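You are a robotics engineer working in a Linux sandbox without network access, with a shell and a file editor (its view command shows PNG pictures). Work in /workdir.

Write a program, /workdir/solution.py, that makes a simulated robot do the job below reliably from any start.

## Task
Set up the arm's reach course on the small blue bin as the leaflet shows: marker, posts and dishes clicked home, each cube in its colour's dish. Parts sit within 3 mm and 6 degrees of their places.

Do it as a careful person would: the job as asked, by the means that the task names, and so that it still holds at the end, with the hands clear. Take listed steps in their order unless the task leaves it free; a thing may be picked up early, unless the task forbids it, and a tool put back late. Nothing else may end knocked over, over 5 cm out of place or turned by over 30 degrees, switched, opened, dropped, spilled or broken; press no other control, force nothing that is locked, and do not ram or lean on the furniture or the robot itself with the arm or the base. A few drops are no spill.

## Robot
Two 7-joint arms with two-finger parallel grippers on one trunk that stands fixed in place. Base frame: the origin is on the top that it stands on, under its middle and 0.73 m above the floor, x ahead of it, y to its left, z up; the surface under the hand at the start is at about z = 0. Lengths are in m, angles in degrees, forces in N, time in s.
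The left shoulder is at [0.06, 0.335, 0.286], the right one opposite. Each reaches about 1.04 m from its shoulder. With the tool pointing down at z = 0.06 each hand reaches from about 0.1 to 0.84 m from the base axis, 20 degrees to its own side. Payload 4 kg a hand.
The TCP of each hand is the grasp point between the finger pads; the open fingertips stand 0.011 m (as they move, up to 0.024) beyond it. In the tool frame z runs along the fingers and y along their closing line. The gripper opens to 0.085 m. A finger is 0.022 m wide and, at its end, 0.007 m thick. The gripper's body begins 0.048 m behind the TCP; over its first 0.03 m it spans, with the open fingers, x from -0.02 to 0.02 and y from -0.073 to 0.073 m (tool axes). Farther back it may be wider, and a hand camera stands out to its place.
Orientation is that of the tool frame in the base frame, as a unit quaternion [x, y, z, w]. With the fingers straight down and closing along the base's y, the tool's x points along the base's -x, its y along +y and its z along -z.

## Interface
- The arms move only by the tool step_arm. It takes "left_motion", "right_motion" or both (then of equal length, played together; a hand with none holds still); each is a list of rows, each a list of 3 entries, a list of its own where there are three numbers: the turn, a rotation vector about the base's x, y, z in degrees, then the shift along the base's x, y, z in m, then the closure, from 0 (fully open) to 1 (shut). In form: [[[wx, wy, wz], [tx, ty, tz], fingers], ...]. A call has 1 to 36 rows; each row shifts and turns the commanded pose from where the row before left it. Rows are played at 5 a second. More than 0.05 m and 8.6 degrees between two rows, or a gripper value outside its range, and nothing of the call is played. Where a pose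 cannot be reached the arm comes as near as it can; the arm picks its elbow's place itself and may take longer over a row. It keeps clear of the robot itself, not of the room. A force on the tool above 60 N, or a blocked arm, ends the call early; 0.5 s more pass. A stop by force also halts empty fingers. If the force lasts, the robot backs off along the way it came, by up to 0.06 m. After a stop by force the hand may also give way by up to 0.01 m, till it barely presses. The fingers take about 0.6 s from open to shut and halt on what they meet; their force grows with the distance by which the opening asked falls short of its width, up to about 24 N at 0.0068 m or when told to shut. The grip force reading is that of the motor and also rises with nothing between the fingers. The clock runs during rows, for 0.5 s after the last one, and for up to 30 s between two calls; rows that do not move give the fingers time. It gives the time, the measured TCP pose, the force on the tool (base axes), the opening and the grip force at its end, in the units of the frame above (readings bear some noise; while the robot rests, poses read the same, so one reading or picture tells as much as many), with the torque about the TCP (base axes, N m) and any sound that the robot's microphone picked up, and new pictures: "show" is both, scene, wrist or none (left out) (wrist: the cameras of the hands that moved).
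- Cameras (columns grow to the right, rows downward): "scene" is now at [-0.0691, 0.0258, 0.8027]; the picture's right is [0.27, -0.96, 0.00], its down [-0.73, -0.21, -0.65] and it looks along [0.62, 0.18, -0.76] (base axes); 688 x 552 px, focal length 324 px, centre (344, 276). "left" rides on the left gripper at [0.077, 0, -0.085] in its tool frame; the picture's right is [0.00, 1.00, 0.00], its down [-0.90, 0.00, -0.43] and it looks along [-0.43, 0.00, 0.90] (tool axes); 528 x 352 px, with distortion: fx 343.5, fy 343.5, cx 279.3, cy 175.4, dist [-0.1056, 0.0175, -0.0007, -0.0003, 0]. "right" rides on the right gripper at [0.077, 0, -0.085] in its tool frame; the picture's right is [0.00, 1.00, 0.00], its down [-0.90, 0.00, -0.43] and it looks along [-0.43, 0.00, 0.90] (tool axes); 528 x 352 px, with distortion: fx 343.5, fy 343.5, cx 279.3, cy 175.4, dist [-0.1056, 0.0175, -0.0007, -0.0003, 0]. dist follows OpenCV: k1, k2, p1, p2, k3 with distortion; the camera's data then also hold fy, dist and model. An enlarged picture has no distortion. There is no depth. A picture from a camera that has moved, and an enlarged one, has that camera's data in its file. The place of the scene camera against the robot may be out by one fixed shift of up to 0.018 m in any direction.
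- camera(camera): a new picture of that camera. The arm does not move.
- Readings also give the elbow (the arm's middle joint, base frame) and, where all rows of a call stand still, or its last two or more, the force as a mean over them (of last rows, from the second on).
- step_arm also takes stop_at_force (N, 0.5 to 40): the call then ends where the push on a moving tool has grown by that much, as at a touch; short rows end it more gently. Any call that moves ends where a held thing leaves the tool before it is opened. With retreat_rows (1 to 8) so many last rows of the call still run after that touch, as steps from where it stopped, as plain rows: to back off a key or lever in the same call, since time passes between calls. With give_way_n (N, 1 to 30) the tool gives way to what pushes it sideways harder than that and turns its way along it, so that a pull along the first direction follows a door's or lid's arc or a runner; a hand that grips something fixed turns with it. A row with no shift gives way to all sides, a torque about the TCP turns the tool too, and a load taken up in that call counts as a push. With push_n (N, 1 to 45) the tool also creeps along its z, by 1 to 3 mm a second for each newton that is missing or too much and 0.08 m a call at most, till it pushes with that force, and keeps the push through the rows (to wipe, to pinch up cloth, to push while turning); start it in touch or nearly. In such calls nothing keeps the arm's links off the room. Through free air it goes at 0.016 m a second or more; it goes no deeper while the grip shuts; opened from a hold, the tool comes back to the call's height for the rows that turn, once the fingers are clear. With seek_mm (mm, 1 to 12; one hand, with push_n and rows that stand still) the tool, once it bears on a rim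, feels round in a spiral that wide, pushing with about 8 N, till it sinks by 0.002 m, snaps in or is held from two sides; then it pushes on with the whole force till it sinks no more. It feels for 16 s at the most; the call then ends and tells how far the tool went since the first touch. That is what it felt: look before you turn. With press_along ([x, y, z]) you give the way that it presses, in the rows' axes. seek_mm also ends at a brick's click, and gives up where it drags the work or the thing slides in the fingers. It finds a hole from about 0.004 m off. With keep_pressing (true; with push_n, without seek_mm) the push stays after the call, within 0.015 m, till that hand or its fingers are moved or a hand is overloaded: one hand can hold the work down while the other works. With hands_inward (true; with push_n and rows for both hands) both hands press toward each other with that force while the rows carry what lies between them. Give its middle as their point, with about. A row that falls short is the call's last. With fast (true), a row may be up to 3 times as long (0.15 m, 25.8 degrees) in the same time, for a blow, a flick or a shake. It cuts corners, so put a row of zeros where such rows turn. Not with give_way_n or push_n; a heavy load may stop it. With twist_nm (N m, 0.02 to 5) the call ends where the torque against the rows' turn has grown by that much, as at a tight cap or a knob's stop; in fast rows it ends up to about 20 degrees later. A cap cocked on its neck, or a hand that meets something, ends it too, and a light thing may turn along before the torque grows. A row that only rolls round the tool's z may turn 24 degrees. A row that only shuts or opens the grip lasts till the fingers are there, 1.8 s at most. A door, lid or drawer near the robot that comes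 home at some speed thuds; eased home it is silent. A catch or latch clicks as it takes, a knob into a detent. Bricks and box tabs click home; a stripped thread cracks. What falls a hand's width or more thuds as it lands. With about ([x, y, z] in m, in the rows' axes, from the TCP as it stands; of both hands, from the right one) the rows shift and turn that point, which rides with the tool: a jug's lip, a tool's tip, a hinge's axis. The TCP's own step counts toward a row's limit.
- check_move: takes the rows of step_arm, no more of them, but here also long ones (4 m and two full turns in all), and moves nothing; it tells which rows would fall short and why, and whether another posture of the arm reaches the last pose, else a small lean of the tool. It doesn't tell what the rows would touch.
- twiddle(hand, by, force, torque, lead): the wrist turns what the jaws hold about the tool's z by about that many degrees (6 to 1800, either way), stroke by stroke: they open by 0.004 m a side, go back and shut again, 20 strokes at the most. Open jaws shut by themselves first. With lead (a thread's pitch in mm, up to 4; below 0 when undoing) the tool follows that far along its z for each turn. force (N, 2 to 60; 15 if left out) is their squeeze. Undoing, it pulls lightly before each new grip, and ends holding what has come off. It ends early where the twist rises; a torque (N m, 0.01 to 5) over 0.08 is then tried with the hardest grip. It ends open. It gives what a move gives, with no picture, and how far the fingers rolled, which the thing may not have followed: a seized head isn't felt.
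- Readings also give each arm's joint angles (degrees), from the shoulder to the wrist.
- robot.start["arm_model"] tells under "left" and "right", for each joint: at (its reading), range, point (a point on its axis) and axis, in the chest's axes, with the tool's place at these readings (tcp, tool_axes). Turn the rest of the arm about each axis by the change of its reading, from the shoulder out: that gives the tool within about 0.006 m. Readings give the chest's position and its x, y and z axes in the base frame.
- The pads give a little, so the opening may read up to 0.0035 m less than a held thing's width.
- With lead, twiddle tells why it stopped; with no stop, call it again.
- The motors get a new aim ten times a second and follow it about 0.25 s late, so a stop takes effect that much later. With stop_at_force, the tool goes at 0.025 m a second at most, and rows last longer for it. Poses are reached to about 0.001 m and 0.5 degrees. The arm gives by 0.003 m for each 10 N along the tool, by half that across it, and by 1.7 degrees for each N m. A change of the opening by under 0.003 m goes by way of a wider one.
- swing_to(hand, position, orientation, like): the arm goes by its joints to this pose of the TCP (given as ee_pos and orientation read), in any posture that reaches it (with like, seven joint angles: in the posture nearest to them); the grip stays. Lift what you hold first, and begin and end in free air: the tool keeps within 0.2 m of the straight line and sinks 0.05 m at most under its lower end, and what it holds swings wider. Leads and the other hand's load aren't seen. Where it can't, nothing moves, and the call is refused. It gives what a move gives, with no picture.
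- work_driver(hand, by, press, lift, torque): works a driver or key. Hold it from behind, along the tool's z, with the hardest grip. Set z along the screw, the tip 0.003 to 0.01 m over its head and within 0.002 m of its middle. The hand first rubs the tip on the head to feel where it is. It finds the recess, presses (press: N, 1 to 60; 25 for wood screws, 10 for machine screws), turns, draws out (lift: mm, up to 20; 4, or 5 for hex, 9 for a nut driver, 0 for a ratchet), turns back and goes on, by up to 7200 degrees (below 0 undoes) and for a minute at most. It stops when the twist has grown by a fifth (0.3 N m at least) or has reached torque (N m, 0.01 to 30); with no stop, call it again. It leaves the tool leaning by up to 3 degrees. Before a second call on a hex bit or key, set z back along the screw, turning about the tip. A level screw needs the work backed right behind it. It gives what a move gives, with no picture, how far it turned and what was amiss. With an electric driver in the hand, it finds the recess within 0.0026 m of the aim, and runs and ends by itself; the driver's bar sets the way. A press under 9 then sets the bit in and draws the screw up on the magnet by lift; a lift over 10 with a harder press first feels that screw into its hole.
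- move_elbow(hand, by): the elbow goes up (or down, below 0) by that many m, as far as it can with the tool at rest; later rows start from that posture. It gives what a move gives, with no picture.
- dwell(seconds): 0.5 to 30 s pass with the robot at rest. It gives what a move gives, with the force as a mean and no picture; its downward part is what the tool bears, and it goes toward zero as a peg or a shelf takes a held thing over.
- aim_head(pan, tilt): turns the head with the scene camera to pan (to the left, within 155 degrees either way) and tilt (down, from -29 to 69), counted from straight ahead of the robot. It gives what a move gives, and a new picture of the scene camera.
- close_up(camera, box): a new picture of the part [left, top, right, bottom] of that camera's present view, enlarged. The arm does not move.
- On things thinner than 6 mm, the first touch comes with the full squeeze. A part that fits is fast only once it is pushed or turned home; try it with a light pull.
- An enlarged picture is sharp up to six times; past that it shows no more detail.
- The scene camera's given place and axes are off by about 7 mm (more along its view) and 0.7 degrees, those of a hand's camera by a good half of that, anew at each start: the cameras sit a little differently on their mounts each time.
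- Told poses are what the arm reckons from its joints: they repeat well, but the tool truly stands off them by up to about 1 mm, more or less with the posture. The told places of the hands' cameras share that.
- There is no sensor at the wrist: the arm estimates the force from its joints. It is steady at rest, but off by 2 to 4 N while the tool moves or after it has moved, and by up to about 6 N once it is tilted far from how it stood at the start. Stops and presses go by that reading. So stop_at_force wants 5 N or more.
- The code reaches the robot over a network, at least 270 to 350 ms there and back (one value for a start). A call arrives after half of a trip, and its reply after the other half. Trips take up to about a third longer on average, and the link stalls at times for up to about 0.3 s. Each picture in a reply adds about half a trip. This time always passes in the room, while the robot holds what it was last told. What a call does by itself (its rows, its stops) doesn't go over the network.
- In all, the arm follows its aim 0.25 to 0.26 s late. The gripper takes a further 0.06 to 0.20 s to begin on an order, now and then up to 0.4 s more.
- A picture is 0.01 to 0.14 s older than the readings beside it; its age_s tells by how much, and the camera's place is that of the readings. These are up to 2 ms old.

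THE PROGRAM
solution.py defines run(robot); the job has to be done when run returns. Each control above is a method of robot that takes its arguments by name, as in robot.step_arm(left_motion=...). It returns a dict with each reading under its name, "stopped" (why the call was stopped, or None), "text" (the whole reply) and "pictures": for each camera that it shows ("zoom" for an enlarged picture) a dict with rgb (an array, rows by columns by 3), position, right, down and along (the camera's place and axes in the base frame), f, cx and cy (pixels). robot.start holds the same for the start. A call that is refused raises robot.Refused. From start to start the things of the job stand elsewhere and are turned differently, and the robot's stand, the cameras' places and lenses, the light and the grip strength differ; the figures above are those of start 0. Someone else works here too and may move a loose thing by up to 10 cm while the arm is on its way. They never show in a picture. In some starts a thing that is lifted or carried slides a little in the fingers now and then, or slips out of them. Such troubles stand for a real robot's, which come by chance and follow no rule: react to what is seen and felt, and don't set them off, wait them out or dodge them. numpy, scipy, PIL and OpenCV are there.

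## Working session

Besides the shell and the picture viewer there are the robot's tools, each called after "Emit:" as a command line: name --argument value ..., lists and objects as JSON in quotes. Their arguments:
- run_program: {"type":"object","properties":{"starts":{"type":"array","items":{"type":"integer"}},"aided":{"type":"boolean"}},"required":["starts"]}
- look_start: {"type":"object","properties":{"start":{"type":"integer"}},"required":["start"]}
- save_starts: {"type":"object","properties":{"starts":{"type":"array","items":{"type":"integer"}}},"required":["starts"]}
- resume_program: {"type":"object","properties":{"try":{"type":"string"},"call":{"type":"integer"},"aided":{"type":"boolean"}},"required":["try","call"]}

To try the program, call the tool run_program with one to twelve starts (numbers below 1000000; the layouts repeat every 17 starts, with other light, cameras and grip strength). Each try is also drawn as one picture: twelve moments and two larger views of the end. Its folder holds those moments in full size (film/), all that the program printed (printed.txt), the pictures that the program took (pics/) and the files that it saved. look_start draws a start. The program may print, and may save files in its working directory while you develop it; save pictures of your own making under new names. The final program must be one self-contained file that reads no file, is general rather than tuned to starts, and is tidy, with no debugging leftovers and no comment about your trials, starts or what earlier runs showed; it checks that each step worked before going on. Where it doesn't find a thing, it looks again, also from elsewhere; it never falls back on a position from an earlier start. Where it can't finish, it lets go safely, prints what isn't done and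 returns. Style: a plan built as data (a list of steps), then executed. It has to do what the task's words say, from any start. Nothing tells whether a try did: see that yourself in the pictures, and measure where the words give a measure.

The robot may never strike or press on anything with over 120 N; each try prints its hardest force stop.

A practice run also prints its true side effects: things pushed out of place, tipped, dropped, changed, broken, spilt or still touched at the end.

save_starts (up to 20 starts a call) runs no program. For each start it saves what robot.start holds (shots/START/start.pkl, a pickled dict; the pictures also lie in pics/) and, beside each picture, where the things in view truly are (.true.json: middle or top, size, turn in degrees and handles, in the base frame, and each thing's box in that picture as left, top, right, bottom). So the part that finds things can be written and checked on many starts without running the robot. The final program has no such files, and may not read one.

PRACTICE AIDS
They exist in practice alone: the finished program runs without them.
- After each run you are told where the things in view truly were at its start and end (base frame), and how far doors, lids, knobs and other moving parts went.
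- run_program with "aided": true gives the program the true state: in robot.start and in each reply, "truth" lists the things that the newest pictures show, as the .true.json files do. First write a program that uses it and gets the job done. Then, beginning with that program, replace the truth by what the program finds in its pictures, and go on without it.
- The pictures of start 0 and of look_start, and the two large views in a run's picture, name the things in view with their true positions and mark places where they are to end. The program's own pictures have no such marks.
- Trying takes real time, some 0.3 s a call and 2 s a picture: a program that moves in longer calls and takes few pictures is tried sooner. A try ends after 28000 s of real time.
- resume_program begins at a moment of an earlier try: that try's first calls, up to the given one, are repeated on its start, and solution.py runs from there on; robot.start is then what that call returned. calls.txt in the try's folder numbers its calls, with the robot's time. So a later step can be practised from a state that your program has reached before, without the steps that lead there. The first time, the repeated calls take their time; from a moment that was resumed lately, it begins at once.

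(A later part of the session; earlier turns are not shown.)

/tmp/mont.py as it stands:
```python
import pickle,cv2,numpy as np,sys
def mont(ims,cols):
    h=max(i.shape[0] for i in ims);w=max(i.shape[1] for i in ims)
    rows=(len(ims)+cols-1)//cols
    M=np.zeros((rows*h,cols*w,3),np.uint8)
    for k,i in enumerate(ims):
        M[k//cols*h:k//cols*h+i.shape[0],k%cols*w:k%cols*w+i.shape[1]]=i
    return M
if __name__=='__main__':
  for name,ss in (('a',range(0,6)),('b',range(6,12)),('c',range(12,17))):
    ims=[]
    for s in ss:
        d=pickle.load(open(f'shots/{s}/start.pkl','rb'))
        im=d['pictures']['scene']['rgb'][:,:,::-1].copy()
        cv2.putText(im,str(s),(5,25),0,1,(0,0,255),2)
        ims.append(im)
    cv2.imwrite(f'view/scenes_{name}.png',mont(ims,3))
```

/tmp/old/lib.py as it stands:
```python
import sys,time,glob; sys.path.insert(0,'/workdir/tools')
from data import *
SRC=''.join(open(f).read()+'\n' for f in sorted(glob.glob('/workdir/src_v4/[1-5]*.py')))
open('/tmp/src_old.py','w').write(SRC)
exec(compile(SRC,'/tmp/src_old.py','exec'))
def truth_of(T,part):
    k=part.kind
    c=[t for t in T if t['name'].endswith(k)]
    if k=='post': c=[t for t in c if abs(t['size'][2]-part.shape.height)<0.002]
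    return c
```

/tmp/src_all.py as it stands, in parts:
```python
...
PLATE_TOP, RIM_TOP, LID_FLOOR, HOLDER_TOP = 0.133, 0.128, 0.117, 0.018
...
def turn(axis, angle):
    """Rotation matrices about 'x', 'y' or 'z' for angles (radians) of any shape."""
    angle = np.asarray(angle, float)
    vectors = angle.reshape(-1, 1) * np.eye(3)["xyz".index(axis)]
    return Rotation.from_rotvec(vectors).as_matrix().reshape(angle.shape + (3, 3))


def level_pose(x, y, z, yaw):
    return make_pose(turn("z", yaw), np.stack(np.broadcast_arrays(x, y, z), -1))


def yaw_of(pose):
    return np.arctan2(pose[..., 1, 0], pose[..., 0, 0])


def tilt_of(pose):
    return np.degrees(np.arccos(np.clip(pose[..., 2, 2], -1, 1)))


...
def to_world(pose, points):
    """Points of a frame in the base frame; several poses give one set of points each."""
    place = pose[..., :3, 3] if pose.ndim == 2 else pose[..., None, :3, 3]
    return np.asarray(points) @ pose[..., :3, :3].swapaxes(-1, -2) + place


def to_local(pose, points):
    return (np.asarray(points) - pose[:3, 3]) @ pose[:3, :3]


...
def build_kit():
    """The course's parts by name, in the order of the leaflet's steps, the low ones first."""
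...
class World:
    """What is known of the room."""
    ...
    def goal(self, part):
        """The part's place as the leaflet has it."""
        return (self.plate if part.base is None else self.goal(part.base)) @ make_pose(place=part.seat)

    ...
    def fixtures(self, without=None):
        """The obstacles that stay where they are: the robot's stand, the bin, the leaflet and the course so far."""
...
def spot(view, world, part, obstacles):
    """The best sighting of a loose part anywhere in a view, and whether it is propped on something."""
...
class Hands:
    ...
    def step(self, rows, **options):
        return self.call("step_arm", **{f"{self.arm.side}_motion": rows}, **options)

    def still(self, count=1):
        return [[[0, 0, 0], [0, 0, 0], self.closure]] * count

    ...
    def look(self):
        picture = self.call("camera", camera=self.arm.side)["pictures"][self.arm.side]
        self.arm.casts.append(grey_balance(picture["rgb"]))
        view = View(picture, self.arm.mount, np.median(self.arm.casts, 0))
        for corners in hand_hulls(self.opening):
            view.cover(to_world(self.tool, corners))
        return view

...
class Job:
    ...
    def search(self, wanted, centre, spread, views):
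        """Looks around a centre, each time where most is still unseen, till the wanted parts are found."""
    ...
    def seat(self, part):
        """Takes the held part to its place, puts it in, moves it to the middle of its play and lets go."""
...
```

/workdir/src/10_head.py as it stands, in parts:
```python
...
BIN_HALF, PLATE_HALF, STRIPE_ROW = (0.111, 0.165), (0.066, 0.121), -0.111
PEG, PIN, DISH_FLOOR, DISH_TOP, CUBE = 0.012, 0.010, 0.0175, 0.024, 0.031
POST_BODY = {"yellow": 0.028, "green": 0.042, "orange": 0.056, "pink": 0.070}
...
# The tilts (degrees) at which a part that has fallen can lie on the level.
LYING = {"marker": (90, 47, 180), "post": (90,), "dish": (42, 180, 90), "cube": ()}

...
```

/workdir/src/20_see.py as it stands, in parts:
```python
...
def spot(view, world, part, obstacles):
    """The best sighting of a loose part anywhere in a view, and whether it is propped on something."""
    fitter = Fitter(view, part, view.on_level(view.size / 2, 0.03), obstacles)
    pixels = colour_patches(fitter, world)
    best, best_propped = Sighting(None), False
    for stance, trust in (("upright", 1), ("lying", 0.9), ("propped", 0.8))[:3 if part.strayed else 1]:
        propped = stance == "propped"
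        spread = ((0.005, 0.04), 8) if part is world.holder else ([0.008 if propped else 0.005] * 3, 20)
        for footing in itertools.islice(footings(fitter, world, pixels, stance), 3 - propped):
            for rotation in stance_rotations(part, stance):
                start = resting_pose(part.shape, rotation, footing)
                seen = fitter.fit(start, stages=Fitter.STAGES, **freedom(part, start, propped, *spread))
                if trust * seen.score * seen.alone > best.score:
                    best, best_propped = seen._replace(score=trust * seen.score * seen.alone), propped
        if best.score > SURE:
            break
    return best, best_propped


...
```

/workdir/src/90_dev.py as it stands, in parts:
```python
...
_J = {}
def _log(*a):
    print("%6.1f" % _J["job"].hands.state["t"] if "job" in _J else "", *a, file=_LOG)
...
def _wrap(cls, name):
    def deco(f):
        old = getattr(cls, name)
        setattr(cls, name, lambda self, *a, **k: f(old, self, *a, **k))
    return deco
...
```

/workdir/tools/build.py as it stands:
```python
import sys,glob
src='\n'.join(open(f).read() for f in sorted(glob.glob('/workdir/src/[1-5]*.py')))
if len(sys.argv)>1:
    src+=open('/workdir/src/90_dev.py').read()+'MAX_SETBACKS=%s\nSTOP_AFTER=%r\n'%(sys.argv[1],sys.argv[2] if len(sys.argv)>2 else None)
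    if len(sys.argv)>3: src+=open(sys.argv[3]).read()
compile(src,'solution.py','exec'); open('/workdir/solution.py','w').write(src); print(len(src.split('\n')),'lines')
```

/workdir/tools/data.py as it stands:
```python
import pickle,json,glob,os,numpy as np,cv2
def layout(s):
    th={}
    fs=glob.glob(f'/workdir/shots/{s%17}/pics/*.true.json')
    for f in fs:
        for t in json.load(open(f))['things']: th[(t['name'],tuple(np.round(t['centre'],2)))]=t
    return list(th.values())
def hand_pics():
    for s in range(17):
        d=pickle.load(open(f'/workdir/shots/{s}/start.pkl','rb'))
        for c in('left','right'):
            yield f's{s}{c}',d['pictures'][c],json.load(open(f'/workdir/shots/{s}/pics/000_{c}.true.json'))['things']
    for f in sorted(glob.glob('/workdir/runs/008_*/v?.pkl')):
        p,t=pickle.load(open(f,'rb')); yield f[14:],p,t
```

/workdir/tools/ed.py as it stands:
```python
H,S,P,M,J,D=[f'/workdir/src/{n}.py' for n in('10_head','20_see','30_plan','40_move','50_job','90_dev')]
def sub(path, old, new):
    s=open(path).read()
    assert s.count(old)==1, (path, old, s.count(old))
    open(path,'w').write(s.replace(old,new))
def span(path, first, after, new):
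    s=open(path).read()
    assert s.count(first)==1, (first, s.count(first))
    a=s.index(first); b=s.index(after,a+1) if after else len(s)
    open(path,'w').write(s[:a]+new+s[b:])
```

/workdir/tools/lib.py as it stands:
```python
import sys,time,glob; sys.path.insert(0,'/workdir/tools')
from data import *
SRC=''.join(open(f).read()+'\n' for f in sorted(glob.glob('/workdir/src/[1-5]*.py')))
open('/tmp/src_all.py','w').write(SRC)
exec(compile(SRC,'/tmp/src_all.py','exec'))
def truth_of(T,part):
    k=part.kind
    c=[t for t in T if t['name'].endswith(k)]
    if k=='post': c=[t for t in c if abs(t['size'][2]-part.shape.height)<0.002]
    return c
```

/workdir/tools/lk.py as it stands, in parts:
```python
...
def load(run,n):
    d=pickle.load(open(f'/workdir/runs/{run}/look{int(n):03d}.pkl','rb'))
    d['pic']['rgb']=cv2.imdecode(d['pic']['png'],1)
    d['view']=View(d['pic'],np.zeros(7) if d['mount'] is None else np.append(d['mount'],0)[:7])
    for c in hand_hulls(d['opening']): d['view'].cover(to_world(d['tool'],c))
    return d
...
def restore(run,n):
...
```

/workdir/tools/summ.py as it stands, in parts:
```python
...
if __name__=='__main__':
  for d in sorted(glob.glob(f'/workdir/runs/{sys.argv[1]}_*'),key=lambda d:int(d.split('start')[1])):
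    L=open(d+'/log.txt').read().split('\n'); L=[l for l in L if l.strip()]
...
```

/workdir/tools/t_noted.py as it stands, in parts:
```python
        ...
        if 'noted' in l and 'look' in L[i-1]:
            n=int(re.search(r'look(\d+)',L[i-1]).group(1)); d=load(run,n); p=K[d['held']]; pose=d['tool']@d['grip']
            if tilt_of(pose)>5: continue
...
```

```bash
cd /workdir && grep -n "cube" runs/014_start71/log.txt | cut -c1-220 | sed -n 1,90p
```

```text
17:  74.6 parts [('post holder', 0.91, [0.3, -0.11, 0.01, 0]), ('start marker', 0.96, [0.12, -0.18, 0.02, 0]), ('yellow post', 0.88, [0.11, -0.12, 0.03, 0]), ('green post', 0.91, [0.35, -0.11, 0.04, 0]), ('orange post', 
198: 430.8 == put in the yellow cube #227 cpu22
199: 430.8  move yellow cube left lean-10 cost0.5 spare16  cpu23
217: 464.1    sits yellow cube True [1.0] [0.3, 0.6] at[0.305, 0.031, 0.194] err[-0.5, -1.0, -0.0] tilt0.0/1 dyaw-0
218: 464.1 == put in the green cube #246 cpu23
219: 464.1  move green cube right lean-10 cost4.4 spare16 SIDE [0.2  0.26 0.04] tilt 0->0 cpu28
230: 561.6  move green cube right lean-10 cost0.3 spare16  cpu31
247: 594.1    sits green cube True [0.82, 0.94] [1.8, 0.5] at[0.258, 0.125, 0.208] err[-0.3, 1.5, -1.0] tilt0.0/0 dyaw-1
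250: 606.0    sits green cube True [1.0] [2.2, 1.1] at[0.257, 0.124, 0.208] err[-1.1, 1.4, -1.0] tilt0.0/0 dyaw1
251: 606.0  move green cube right lean0 cost0.3 spare16  cpu32
262: 625.0    sits green cube True [0.97] [1.7, 0.1] at[0.259, 0.125, 0.208] err[-1.0, 1.2, -1.0] tilt0.0/1 dyaw-0
263: 625.0 == put in the orange cube #316 cpu33
264: 625.0  move orange cube right lean10 cost1.1 spare16  cpu33
280: 664.5    sits orange cube True [0.94] [0.8, 0.6] at[0.211, 0.034, 0.222] err[0.3, 0.6, -1.0] tilt0.0/0 dyaw0
281: 664.5 == put in the pink cube #335 cpu33
282: 664.5  move pink cube right lean-8 cost7.0 spare12 SIDE [0.31 0.29 0.03] tilt 0->0 cpu39
287: 696.8  move pink cube right lean-8 cost5.2 spare12 SIDE [0.32 0.29 0.04] tilt 0->0 cpu46
293: 733.4  move pink cube right lean10 cost0.6 spare16  cpu47
311: 766.7    sits pink cube True [0.83, 0.62] [1.0, 1.2] at[0.168, 0.079, 0.236] err[-0.3, 1.4, -1.0] tilt0.0/2 dyaw1
316: 769.1    sits yellow cube True [0.9] [0.2, 0.5] at[0.304, 0.034, 0.194] err[-0.9, 1.5, -0.0] tilt0.0/0 dyaw0
317: 769.1    sits green cube True [0.98] [1.6, 0.9] at[0.259, 0.125, 0.208] err[-0.9, 1.3, -1.0] tilt0.0/1 dyaw1
318: 769.1    sits orange cube True [0.76, 0.87] [2.6, 0.3] at[0.21, 0.033, 0.222] err[-1.3, 0.4, -1.0] tilt0.0/0 dyaw-0
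319: 769.1    sits pink cube False [] [1.0, 1.2] at[0.168, 0.079, 0.236] err[-0.5, 1.3, -1.0] tilt0.0/2 dyaw1
322: 771.5    sits pink cube True [0.94] [1.1, 0.1] at[0.168, 0.079, 0.236] err[-0.3, 1.4, -1.0] tilt0.0/2 dyaw-0
```

```bash
cd /workdir && sed -n 218,325p runs/014_start71/log.txt | cut -c1-220
```

```text
 464.1 == put in the green cube #246 cpu23
 464.1  move green cube right lean-10 cost4.4 spare16 SIDE [0.2  0.26 0.04] tilt 0->0 cpu28
 479.8   look078 #249
 493.9   look079 #253
 499.3   look080 #255
 513.4   look081 #259
 513.4 calibrated right [1.0, 1.0, -3.6] [-0.02 -0.03 -0.18] sag 0.2 plate [0.2586 0.0785 0.133 ] 89.63
 531.3   look082 #266
 531.3    aim ok s0.98 at[0.019, 0.138, 0.016] err[-0.9, 1.5, -0.5] tilt0.0/0 dyaw-1 moved [-0.3, 2.7, 0.0]
 535.6   look083 #268
 535.6    aim ok s0.98 at[0.019, 0.137, 0.016] err[-0.9, 1.5, -0.5] tilt0.0/0 dyaw-2 moved [0.0, -0.0, 0.0]
 539.7    closed 0.0313 36.8 [0.2, -0.1, 1.9]
 561.6  move green cube right lean-10 cost0.3 spare16  cpu31
 564.0   look084 #283
 564.0    aim ok s0.90 at[0.199, 0.256, 0.016] err[0.0, 2.0, -0.5] tilt0.0/0 dyaw-1 moved [-1.3, -0.5, 0.0]
 568.3   look085 #285
 568.3    aim ok s0.94 at[0.199, 0.256, 0.016] err[-0.3, 1.6, -0.5] tilt0.0/0 dyaw-0 moved [-0.4, -0.4, 0.0]
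 571.8    closed 0.031 36.4 [0.6, -0.1, 0.8]
 571.8   look086 #288
 571.8    noted [0.89, 0.83] [-0.3, -0.1, -0.0] true-est(part axes)[1.2, 0.1, 0.5] tilt0.0/0
 577.7   look087 #291
 577.7    plate True 5 [-0.0, -0.0, 0.0] 0.06 z0.1330
 577.7    base green dish True [0.97] [1.0, 0.9] at[0.259, 0.123, 0.187] err[0.3, 1.5, -0.0] tilt0.9/1
 582.4   look088 #293
 582.4    plate True 6 [0.1, 0.0, 0.0] 0.01 z0.1330
 587.5    pushed 6 - before [0.3, 0.2] vs landing [0.6, -0.2, 2.1] 
 590.3    pushed 6 SNAP before [0.0, 0.0] vs landing [-0.8, 0.9, 0.3] 
 594.1   look089 #300
 594.1    plate True 6 [0.3, 0.1, 0.0] -0.04 z0.1330
 594.1    sits green cube True [0.82, 0.94] [1.8, 0.5] at[0.258, 0.125, 0.208] err[-0.3, 1.5, -1.0] tilt0.0/0 dyaw-1
 606.0   look090 #303
 606.0    plate True 8 [-0.4, 0.0, 0.0] -0.04 z0.1330
 606.0    sits green cube True [1.0] [2.2, 1.1] at[0.257, 0.124, 0.208] err[-1.1, 1.4, -1.0] tilt0.0/0 dyaw1
 606.0  move green cube right lean0 cost0.3 spare16  cpu32
 609.6   look091 #306
 609.6    aim ok s1.00 at[0.257, 0.124, 0.208] err[-1.1, 1.5, -1.0] tilt0.0/0 dyaw-1 moved [0.0, 0.1, 0.0]
 613.9   look092 #308
 613.9    aim ok s1.00 at[0.257, 0.124, 0.208] err[-1.1, 1.5, -1.0] tilt0.0/0 dyaw-1 moved [-0.0, -0.0, 0.0]
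 618.1    closed 0.0313 36.5 [0.3, 0.3, 0.0]
 618.1   look093 #311
 618.1    noted [0.92] [1.1, 0.1, -0.0] true-est(part axes)[0.0, 0.5, 1.0] tilt0.0/1
 621.3    pushed 6 SNAP before [0.0, 0.0] vs landing [-0.3, 1.5, -0.1] 
 625.0   look094 #316
 625.0    plate True 6 [-0.0, -0.1, 0.0] -0.01 z0.1330
 625.0    sits green cube True [0.97] [1.7, 0.1] at[0.259, 0.125, 0.208] err[-1.0, 1.2, -1.0] tilt0.0/1 dyaw-0
 625.0 == put in the orange cube #316 cpu33
 625.0  move orange cube right lean10 cost1.1 spare16  cpu33
 634.8   look095 #320
 634.8    aim ok s1.00 at[0.292, 0.338, 0.016] err[-0.5, 0.9, -0.5] tilt0.0/0 dyaw-0 moved [0.6, -0.8, 0.0]
 639.0   look096 #322
 639.0    aim ok s1.00 at[0.292, 0.338, 0.016] err[0.0, 1.3, -0.5] tilt0.0/0 dyaw1 moved [0.5, 0.4, 0.0]
 643.0    closed 0.031 36.8 [-0.1, -0.1, 1.4]
 643.0   look097 #325
 643.0    noted [0.96] [0.7, -0.1, -0.0] true-est(part axes)[1.8, 0.5, 0.5] tilt0.0/0
 650.6   look098 #328
 650.6    plate True 7 [-0.1, -0.1, 0.0] 0.00 z0.1330
 650.6    base orange dish True [0.98] [0.8, 0.4] at[0.213, 0.033, 0.201] err[-0.2, 1.2, -0.0] tilt0.4/1
 655.3   look099 #330
 655.3    plate True 7 [-0.1, 0.2, 0.0] 0.02 z0.1330
 660.7    pushed 6 - before [-0.2, -0.3] vs landing [-0.1, 0.5, 0.3] 
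 664.5   look100 #335
 664.5    plate True 7 [0.0, -0.2, 0.0] -0.00 z0.1330
 664.5    sits orange cube True [0.94] [0.8, 0.6] at[0.211, 0.034, 0.222] err[0.3, 0.6, -1.0] tilt0.0/0 dyaw0
 664.5 == put in the pink cube #335 cpu33
 664.5  move pink cube right lean-8 cost7.0 spare12 SIDE [0.31 0.29 0.03] tilt 0->0 cpu39
 690.0   look101 #342
 690.0    aim ok s1.00 at[0.089, 0.224, 0.016] err[-0.6, 0.6, -0.5] tilt0.0/0 dyaw1 moved [-0.1, -0.6, 0.0]
 694.2   look102 #344
 694.2    aim REPLAN s1.00 at[0.089, 0.223, 0.016] err[-0.6, 0.5, -0.5] tilt0.0/0 dyaw-1 moved [-0.0, -0.2, 0.0]
 696.8  move pink cube right lean-8 cost5.2 spare12 SIDE [0.32 0.29 0.04] tilt 0->0 cpu46
 705.0   look103 #348
 705.0    aim ok s1.00 at[0.089, 0.224, 0.016] err[-1.2, 0.7, -0.5] tilt0.0/0 dyaw-2 moved [-0.6, 0.3, 0.0]
 709.3   look104 #350
 709.3    aim ok s1.00 at[0.089, 0.224, 0.016] err[-0.9, 0.7, -0.5] tilt0.0/0 dyaw-1 moved [0.3, -0.1, 0.0]
 713.3    closed 0.032 36.2 [0.5, -0.3, 2.7]
 733.4  move pink cube right lean10 cost0.6 spare16  cpu47
 739.1   look105 #363
 739.1    aim ok s0.95 at[0.317, 0.288, 0.015] err[-0.6, 0.4, -0.5] tilt0.0/0 dyaw2 moved [-2.4, 0.4, 0.0]
 743.6   look106 #365
 743.6    aim ok s0.95 at[0.317, 0.289, 0.015] err[-0.8, 0.7, -0.5] tilt0.0/0 dyaw1 moved [-0.3, 0.3, 0.0]
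 747.3    closed 0.0313 36.8 [0.6, -1.1, 0.6]
 747.3   look107 #368
 747.3    noted [0.91] [0.5, 0.1, -0.0] true-est(part axes)[1.3, 0.6, 0.5] tilt0.0/0
 752.9   look108 #371
 752.9    plate True 4 [0.4, 0.4, 0.0] 0.00 z0.1330
 752.9    base pink dish True [0.85, 0.91] [1.0, 1.4] at[0.167, 0.078, 0.215] err[0.1, 1.3, -0.0] tilt1.4/0
 757.6   look109 #373
 757.6    plate True 3 [-0.3, -0.4, 0.0] -0.02 z0.1330
 762.3    pushed 6 - before [0.0, 0.6] vs landing [0.5, 0.3, 4.6] 
 762.3   look110 #376
 762.3    slide [0.78, 0.77] slid1.2 true-est(part axes)[0.7, -0.2, -3.6] tilt0.1/2
 766.7   look111 #379
 766.7    plate True 6 [0.1, 0.5, 0.0] 0.00 z0.1330
 766.7    sits pink cube True [0.83, 0.62] [1.0, 1.2] at[0.168, 0.079, 0.236] err[-0.3, 1.4, -1.0] tilt0.0/2 dyaw1
 766.7 == inspect the course #379 cpu47
 769.1   look112 #381
 769.1    plate True 8 [-0.3, 0.2, 0.0] -0.37 z0.1330
 769.1    sits start marker True [0.96] [0.2, 1.0] at[0.351, 0.123, 0.136] err[-0.2, 2.1, -0.0] tilt1.0/0
 769.1    sits yellow cube True [0.9] [0.2, 0.5] at[0.304, 0.034, 0.194] err[-0.9, 1.5, -0.0] tilt0.0/0 dyaw0
 769.1    sits green cube True [0.98] [1.6, 0.9] at[0.259, 0.125, 0.208] err[-0.9, 1.3, -1.0] tilt0.0/1 dyaw1
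 769.1    sits orange cube True [0.76, 0.87] [2.6, 0.3] at[0.21, 0.033, 0.222] err[-1.3, 0.4, -1.0] tilt0.0/0 dyaw-0
 769.1    sits pink cube False [] [1.0, 1.2] at[0.168, 0.079, 0.236] err[-0.5, 1.3, -1.0] tilt0.0/2 dyaw1
 771.5   look113 #383
 771.5    plate True 7 [0.1, -0.1, 0.0] -0.03 z0.1330
 771.5    sits pink cube True [0.94] [1.1, 0.1] at[0.168, 0.079, 0.236] err[-0.3, 1.4, -1.0] tilt0.0/2 dyaw-0
 771.5 == take the hand away #383 cpu48
```

```bash
cd /workdir && cat > tools/endt.py <<'E'
"""endt.py RUN : true offsets at the end, in the frame that the pegged parts give"""
import sys; sys.path.insert(0,'/workdir/tools')
from lib import *
def frame(T,W):
    ps=[p for p in W.parts.values() if p.pegged]; a=[];b=[]
    for p in ps:
        c=[t for t in truth_of(T,p) if t['centre'][2]>0.13]
        if c: a.append(p.seat[:2]); b.append(c[0]['centre'][:2])
    if len(a)<3: return None
    a,b=np.array(a),np.array(b); A=a-a.mean(0);B=b-b.mean(0)
    yaw=np.arctan2((A[:,0]*B[:,1]-A[:,1]*B[:,0]).sum(),(A*B).sum()); R=turn('z',yaw)[:2,:2]
    return level_pose(*(b.mean(0)-R@a.mean(0)),PLATE_TOP,yaw)
def judge(T):
    W=World(build_kit()); W.plate=frame(T,W)
    if W.plate is None: return None
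    out=[]
    for p in W.parts.values():
        g=to_world(W.goal(p),[0,0,p.shape.height/2]); c=[t for t in T if t['name'].endswith(p.kind)]
        if not c: out.append((p.name,999,0,0)); continue
        t=min(c,key=lambda t:np.linalg.norm(g-t['centre']))
        out.append((p.name,1000*np.linalg.norm((g-t['centre'])[:2]),t.get('tilt',0),abs((t.get('yaw',0)-np.degrees(yaw_of(W.plate))+45)%90-45) if p.kind=='cube' else 0))
    return out,W
def line(out): return ' '.join('%s%s:%.1f/%d%s'%(o[0][0],o[0].split()[1][0].upper(),o[1],o[2],'/%d'%o[3] if 'cube' in o[0] else '') for o in out)
if __name__=='__main__':
  for r in sys.argv[1:]:
    for d in sorted(glob.glob(f'/workdir/runs/{r}_*')):
        for f in sorted(glob.glob(d+'/look*.pkl'))[::-1][:6]:
            T=pickle.load(open(f,'rb'))['truth']
            if T and sum(t['name'].endswith('cube') and t['centre'][2]>0.15 for t in T)>=4 and judge(T):
                o,W=judge(T); pl=[t for t in T if t['name']=='peg plate']; lid=[t for t in T if t['name']=='small bin lid']
                print(d[14:],line(o),[(t['name'][-5:],(1000*to_local(W.plate,t['centre'])).round(1).tolist(),t['tilt']) for t in pl+lid]); break
E
OMP_NUM_THREADS=1 python3 tools/endt.py 011 012 013 014
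```

```text
011_start0 sM:0.7/0 yP:0.3/0 gP:0.2/0 oP:0.2/0 pP:0.2/0 yD:0.8/0 gD:0.2/0 oD:0.2/1 pD:0.8/0 yC:0.8/0/0 gC:0.8/0/0 oC:1.3/1/0 pC:0.2/0/0 [('plate', [0.3, -3.4, -8.0], 0), ('n lid', [0.3, -0.6, -14.0], 0)]
011_start35 sM:0.3/0 yP:0.3/0 gP:0.1/0 oP:0.5/0 pP:0.5/0 yD:0.3/0 gD:0.1/1 oD:0.5/0 pD:0.5/0 yC:0.8/0/0 gC:2.3/1/0 oC:0.8/0/0 pC:1.0/0/0 [('plate', [-0.2, -3.5, -8.0], 0), ('n lid', [1.3, 0.7, -14.0], 0)]
011_start44 sM:0.5/0 yP:0.3/1 gP:0.2/1 oP:0.6/1 pP:0.2/1 yD:1.0/0 gD:0.8/1 oD:1.6/1 pD:0.8/0 yC:2.0/0/0 gC:1.4/1/0 oC:0.9/1/1 pC:2.1/0/1 [('plate', [0.4, -2.7, -9.0], 0), ('n lid', [1.0, -6.2, -14.0], 0)]
013_start42 sM:0.2/0 yP:0.4/0 gP:0.1/0 oP:0.5/0 pP:0.2/0 yD:0.4/1 gD:0.1/1 oD:0.5/0 pD:1.1/0 yC:0.7/1/0 gC:0.9/1/0 oC:1.3/0/0 pC:0.9/0/0 [('plate', [0.6, -3.4, -8.0], 0), ('n lid', [0.6, -0.6, -14.0], 0)]
013_start54 sM:0.4/0 yP:0.1/0 gP:0.5/0 oP:0.2/0 pP:0.4/0 yD:0.1/0 gD:0.5/0 oD:0.8/0 pD:0.4/0 yC:1.1/0/0 gC:1.8/0/1 oC:2.7/0/0 pC:1.0/0/0 [('plate', [-0.4, -2.6, -8.0], 0), ('n lid', [-1.4, -0.6, -14.0], 0)]
014_start33 sM:0.2/0 yP:0.5/0 gP:0.3/1 oP:0.3/1 pP:0.4/1 yD:0.5/0 gD:0.3/0 oD:0.3/0 pD:0.4/1 yC:0.5/0/0 gC:1.2/0/1 oC:0.3/0/0 pC:1.1/1/0 [('plate', [-0.0, -2.5, -8.0], 0), ('n lid', [-0.0, -1.1, -14.0], 0)]
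014_start41 sM:0.2/0 yP:0.3/0 gP:0.5/1 oP:0.4/0 pP:0.5/0 yD:0.3/0 gD:0.5/0 oD:0.4/0 pD:0.6/0 yC:1.4/0/0 gC:0.7/0/0 oC:0.7/0/0 pC:0.6/0/0 [('plate', [0.3, -2.5, -8.0], 0), ('n lid', [0.3, 0.3, -14.0], 0)]
014_start48 sM:0.5/0 yP:0.5/0 gP:0.4/1 oP:0.3/0 pP:0.1/1 yD:0.5/0 gD:0.4/1 oD:0.3/0 pD:0.1/0 yC:0.5/0/0 gC:1.1/1/0 oC:1.3/0/0 pC:0.9/0/0 [('plate', [-0.6, -2.8, -8.0], 0), ('n lid', [2.3, -0.0, -14.0], 0)]
014_start71 sM:0.6/0 yP:0.4/0 gP:0.4/0 oP:0.6/1 pP:0.1/0 yD:0.4/0 gD:0.9/1 oD:0.6/0 pD:1.0/2 yC:0.4/0/0 gC:1.9/1/0 oC:1.7/0/0 pC:1.0/2/0 [('plate', [-0.2, -3.0, -8.0], 0), ('n lid', [-2.2, 1.0, -14.0], 0)]
```

```bash
cd /workdir && ls start0 start0/pics view runs/014_start71 | head -60; ls runs/014_start71/film; ls runs
```

```text
runs/014_start71:
calls.txt
film
film.png
log.txt
look001.pkl
look002.pkl
look003.pkl
look004.pkl
look005.pkl
look006.pkl
look007.pkl
look008.pkl
look009.pkl
look010.pkl
look011.pkl
look012.pkl
look013.pkl
look014.pkl
look015.pkl
look016.pkl
look017.pkl
look018.pkl
look019.pkl
look020.pkl
look021.pkl
look022.pkl
look023.pkl
look024.pkl
look025.pkl
look026.pkl
look027.pkl
look028.pkl
look029.pkl
look030.pkl
look031.pkl
look032.pkl
look033.pkl
look034.pkl
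look035.pkl
look036.pkl
look037.pkl
look038.pkl
look039.pkl
look040.pkl
look041.pkl
look042.pkl
look043.pkl
look044.pkl
look045.pkl
look046.pkl
look047.pkl
look048.pkl
look049.pkl
look050.pkl
look051.pkl
look052.pkl
look053.pkl
look054.pkl
look055.pkl
00_0s.png
01_36s.png
02_64s.png
03_104s.png
04_132s.png
05_190s.png
06_242s.png
07_336s.png
08_415s.png
09_575s.png
10_679s.png
11_780s.png
002_start1
003_start0
004_start0
004_start13
004_start6
005_start14
006_start14
007_start0
008_start19
008_start20
008_start21
008_start22
008_start24
008_start25
009_start0
009_start12
009_start2
009_start6
010_start0
010_start1
010_start12
010_start6
011_start0
011_start35
011_start37
011_start44
012_start44
013_start30
013_start31
013_start42
013_start54
014_start33
014_start41
014_start48
014_start71
```

View /workdir/start0/pics/000_scene.png

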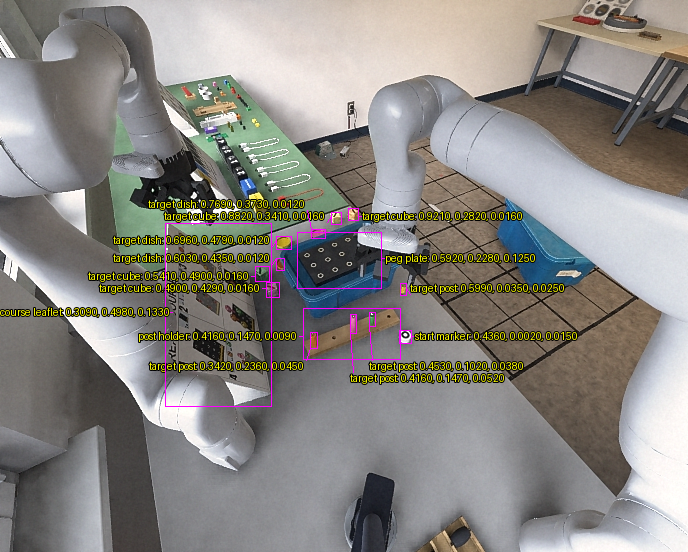

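```bash
cd /workdir && cat > tools/creep.py <<'E'
import sys,re; sys.path.insert(0,'/workdir/tools')
from lib import *
for d in sorted(glob.glob(f'/workdir/runs/{sys.argv[1]}_*')):
    print('##',d[14:]); last=None; step='';pushes=[]
    for l in open(d+'/log.txt'):
        if '==' in l: step=l.split('==')[1].split('#')[0].replace('put in the ','').strip()
        if 'pushed' in l: pushes.append(re.sub(r' before \[.*?\] vs landing','',l[9:].strip()).replace('pushed ',''))
        m=re.search(r'look(\d+)',l)
        if m:
            D=pickle.load(open(f'{d}/look{m.group(1)}.pkl','rb')); T={t['name']:t for t in D['truth'] or []}
            if 'peg plate' in T and 'small bin' in T:
                now=np.array(T['peg plate']['centre'][:2]+T['small bin']['centre'][:2])
                if last is not None and pushes and 'cube' not in step:
                    z=D['tool'][:3,2]
                    print('  %-13s plate %s bin %s lean %s'%(step,(1000*(now-last)[:2]).round().astype(int),(1000*(now-last)[2:]).round().astype(int),z[:2].round(2)),' | '.join(pushes)[:150])
                last=now; pushes=[]
E
OMP_NUM_THREADS=1 python3 tools/creep.py 014
```

```text
## 014_start33
  start marker  plate [0 0] bin [0 0] lean [0. 0.] 17 SNAP [-0.4, -0.4, 0.2]
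  yellow post   plate [ 0 -1] bin [ 0 -1] lean [0.13 0.48] 17 SNAP [0.1, -1.3, 0.0] | 17 SNAP [0.2, -1.1, 0.1]
  green post    plate [-1  0] bin [0 0] lean [-0.04  0.17] 17 SNAP [-0.7, -0.3, 0.2]
  orange post   plate [0 0] bin [0 0] lean [0.09 0.33] 17 SNAP [-0.6, -0.5, 1.1]
  pink post     plate [0 0] bin [0 0] lean [-0.    0.17] 17 SNAP [-0.3, -0.6, 0.9]
  yellow dish   plate [0 0] bin [ 0 -1] lean [-0.17 -0.04] 6 - [0.5, -0.5, 3.9] | 17 SNAP [0.4, -0.1, 0.0]
  green dish    plate [0 0] bin [0 0] lean [ 0.16 -0.08] 6 - [0.6, 0.6, 4.7] | 17 SNAP [0.5, 0.7, 0.1]
  orange dish   plate [0 0] bin [0 0] lean [0.01 0.  ] 6 - [1.0, -0.2, 5.0] | 17 SNAP [-0.4, -0.3, 0.3]
  pink dish     plate [0 0] bin [0 0] lean [0.08 0.14] 6 - [0.7, -0.3, 5.9] | 17 SNAP [0.5, -0.9, 0.2] | 17 SNAP [-0.1, 0.6, -0.1]
## 014_start41
  start marker  plate [0 0] bin [0 1] lean [-0.   -0.51] 17 - [-0.3, -0.0, 10.4]
  start marker  plate [0 0] bin [0 0] lean [ 0.  -0.5] 11 - [0.5, 2.1, 11.7]
  start marker  plate [0 0] bin [ 0 -1] lean [-0.   -0.51] 11 - [-0.4, -1.8, 12.0]
  start marker  plate [0 0] bin [0 0] lean [ 0.   -0.51] 11 - [1.6, 0.8, 11.8]
  start marker  plate [0 0] bin [0 0] lean [ 0.  -0.5] 11 SNAP [-0.5, 0.4, -0.1]
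  yellow post   plate [ 0 -1] bin [ 0 -1] lean [-0.09 -0.33] 17 SNAP [-0.0, -1.4, -0.9] | 17 SNAP [-0.0, -1.4, 0.0]
  green post    plate [0 0] bin [0 0] lean [0.   0.34] 17 SNAP [-0.6, -0.0, 0.4]
  orange post   plate [0 0] bin [0 0] lean [0.08 0.33] 17 - [0.9, -0.8, 12.1]
  orange post   plate [0 0] bin [0 1] lean [0.09 0.34] 11 - [-0.2, 0.6, 4.5] | 17 - [0.1, 0.7, 3.8] | 27 SNAP [-0.1, 1.1, -0.1]
  pink post     plate [0 0] bin [ 0 -1] lean [0.   0.17] 17 - [-0.7, 0.4, 2.0] | 17 SNAP [-0.5, 0.2, -0.1]
  yellow dish   plate [0 0] bin [0 0] lean [-0.08 -0.15] 6 - [-0.1, -0.3, 4.3] | 17 SNAP [-0.3, -0.9, -0.1]
  green dish    plate [0 0] bin [0 0] lean [0.09 0.15] 6 - [0.3, -0.1, 4.4] | 17 SNAP [0.4, 0.1, -0.1]
  orange dish   plate [0 0] bin [0 0] lean [ 0. -0.] 6 - [0.6, -0.1, 3.8] | 17 SNAP [0.5, -0.0, 0.0]
  pink dish     plate [0 0] bin [0 0] lean [-0.  0.] 6 - [0.2, -0.1, 4.3] | 17 SNAP [0.7, 0.1, 0.3]
## 014_start48
  start marker  plate [0 0] bin [0 0] lean [0.48 0.13] 17 SNAP [0.9, -0.1, 0.3]
  yellow post   plate [0 0] bin [0 0] lean [ 0.33 -0.  ] 17 - [1.3, 0.3, 2.5] | 17 SNAP [0.8, 0.2, 0.1]
  green post    plate [-1 -1] bin [ 0 -1] lean [0.14 0.48] 17 - [0.4, 0.3, 3.8] | 17 SNAP [0.0, -0.5, 0.0]
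  orange post   plate [0 0] bin [0 0] lean [ 0.34 -0.01] 17 - [0.6, -0.0, 3.6] | 17 SNAP [0.4, -0.2, -0.1]
  pink post     plate [-1 -1] bin [-1  0] lean [0.24 0.24] 17 SNAP [2.1, 1.3, 1.6] | 17 SNAP [-0.4, -0.8, -0.1]
  yellow dish   plate [0 0] bin [0 0] lean [-0.08 -0.15] 6 - [0.3, -0.5, 5.1] | 17 SNAP [-0.7, -1.1, -0.1]
  green dish    plate [0 0] bin [0 0] lean [0.43 0.26] 6 - [0.3, -0.4, 4.2] | 17 SNAP [0.7, -0.6, -0.2]
  orange dish   plate [0 0] bin [1 0] lean [-0. -0.] 6 - [-0.1, 0.2, 4.9] | 17 SNAP [0.5, -0.0, 0.1] | 17 SNAP [-0.7, -0.8, -0.0]
  pink dish     plate [0 0] bin [0 0] lean [0.09 0.15] 6 - [0.1, -0.8, 4.5] | 17 SNAP [0.6, -0.9, -0.5]
## 014_start71
  start marker  plate [ 1 -1] bin [ 1 -1] lean [ 0.   -0.01] 17 SNAP [0.5, -0.7, 0.3]
  yellow post   plate [0 0] bin [ 1 -1] lean [0.01 0.01] 17 SNAP [0.5, -1.7, -0.5] | 17 SNAP [0.1, -0.6, -0.2]
  green post    plate [2 0] bin [0 0] lean [ 0. -0.] 17 SNAP [-1.7, 0.0, 0.8] | 17 SNAP [1.0, 0.2, -0.6]
  orange post   plate [0 0] bin [ 0 -1] lean [0.01 0.  ] 17 SNAP [0.3, -0.3, 0.1]
  pink post     plate [-1  0] bin [0 0] lean [0. 0.] 17 SNAP [1.1, -0.4, 0.2] | 17 SNAP [1.1, -0.1, 0.0]
  yellow dish   plate [ 1 -1] bin [ 1 -1] lean [-0.56 -0.31] 6 - [-0.6, -0.4, 4.2] | 17 SNAP [-1.2, -0.6, -0.4] | 17 SNAP [-0.3, 0.0, 0.5]
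  green dish    plate [0 0] bin [0 0] lean [-0.17 -0.05] 6 - [-0.3, -0.0, 5.3] | 17 SNAP [0.1, 0.2, -3.3]
  green dish    plate [0 0] bin [0 0] lean [0. 0.] 17 SNAP [0.1, -0.5, 0.0]
  orange dish   plate [1 0] bin [0 0] lean [-0.48 -0.13] 6 - [-0.2, 0.0, 4.4] | 17 SNAP [0.3, -0.6, -0.1]
  pink dish     plate [ 0 -1] bin [0 0] lean [-0.33  0.09] 6 - [0.6, 0.0, 4.8] | 17 SNAP [0.3, 0.1, 0.2]
```

```bash
cd /workdir && python3 - <<'E'
import sys; sys.path.insert(0,'tools')
from ed import *
sub(S,'[:3 if part.strayed else 1]','[:3 if part.strayed else 2]')
sub(H,'"dish": (42, 180, 90), "cube": ()}','"dish": (42, 180, 90), "cube": (), "holder": ()}')
sub(H,'0.012, 0.010, 0.0175, 0.024, 0.031','0.012, 0.010, 0.018, 0.024, 0.031')
E
cat > tools/x_drop.py <<'E'

# ---- stress: drop parts soon after they are lifted
_DR = np.random.default_rng(int(_time.time() * 1000) % 100000); _dropped = set()
DROP_P = {"marker": 0.7, "post": 0.6, "dish": 0.7, "cube": 0.3}
@_wrap(Hands, "withdraw")
def _(old, self):
    old(self); part = self.held
    if part is None or part.name in _dropped or part.seated: return
    _dropped.add(part.name)
    if _DR.random() > DROP_P[part.kind]: return
    a = _DR.uniform(0, 2 * np.pi); ax = _DR.uniform(0, 2 * np.pi); w = _DR.uniform(0, 7)
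    row = lambda c, k=1: [[k * w * np.cos(ax), k * w * np.sin(ax), 0], [k * 0.012 * np.cos(a), k * 0.012 * np.sin(a), 0.015 if k == 1 else 0], c]
    rows = [row(1), row(1), row(0.1), row(0.1), row(0.1, 0), row(0.1, 0), row(0.1, -1), row(0.1, -1), row(1, -1), row(1, -1)] + [row(1, 0)] * 4
    r = self.robot.step_arm(**{self.arm.side + "_motion": rows}); _J["calls"] += 1
    _log("!! DROP", part.name, r.get("heard"), r.get("stopped"))
    self.state = {**self.state, **r}; self.closure = 1.0
    self.step(self.still())
E
OMP_NUM_THREADS=1 python3 - <<'E'
import sys; sys.path.insert(0,'/workdir/tools')
from lk import *
for n in range(6,16):
    J,d=restore('014_start48',n); W=J.world
    out=[]
    for name in ('start marker','yellow post'):
        p=W.parts[name]; p.pose=None; p.score=0; p.last_place=None
        t=time.time(); s,pr=spot(d['view'],W,p,W.fixtures(without=p))
        if s.pose is not None and s.score>0.2: out.append((name,round(s.score,2),to_world(s.pose,p.shape.middle).round(3).tolist(),round(float(tilt_of(s.pose))),round(time.time()-t,1)))
    print(n,out)
E
python3 tools/build.py 30 none tools/x_drop.py
```

```text
6 [('yellow post', np.float64(0.37), [0.78, 0.299, 0.026], 0, 0.7)]
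7 [('start marker', np.float64(0.56), [0.48, 0.01, 0.016], 90, 1.4), ('yellow post', np.float64(0.71), [0.532, -0.005, 0.008], 90, 0.2)]
8 [('start marker', np.float64(0.22), [0.77, 0.104, 0.021], 0, 1.4), ('yellow post', np.float64(0.67), [0.533, -0.005, 0.008], 90, 0.3)]
9 [('start marker', np.float64(0.33), [0.342, 0.412, 0.016], 90, 1.3), ('yellow post', np.float64(0.21), [0.439, 0.551, 0.026], 0, 0.4)]
10 [('start marker', np.float64(0.23), [0.931, 0.623, 0.016], 90, 1.8)]
11 [('start marker', np.float64(0.54), [0.922, 0.255, 0.016], 90, 1.6)]
12 [('start marker', np.float64(0.56), [0.48, 0.01, 0.016], 90, 1.4), ('yellow post', np.float64(0.67), [0.532, -0.004, 0.008], 90, 0.3)]
13 [('start marker', np.float64(0.33), [0.477, 0.016, 0.016], 90, 1.3), ('yellow post', np.float64(0.69), [0.533, -0.006, 0.008], 90, 0.3)]
14 [('start marker', np.float64(0.35), [0.839, 0.747, 0.018], 47, 1.5)]
15 [('start marker', np.float64(0.78), [0.48, 0.011, 0.016], 90, 0.6), ('yellow post', np.float64(0.7), [0.531, -0.004, 0.008], 90, 0.3)]
2134 lines
```

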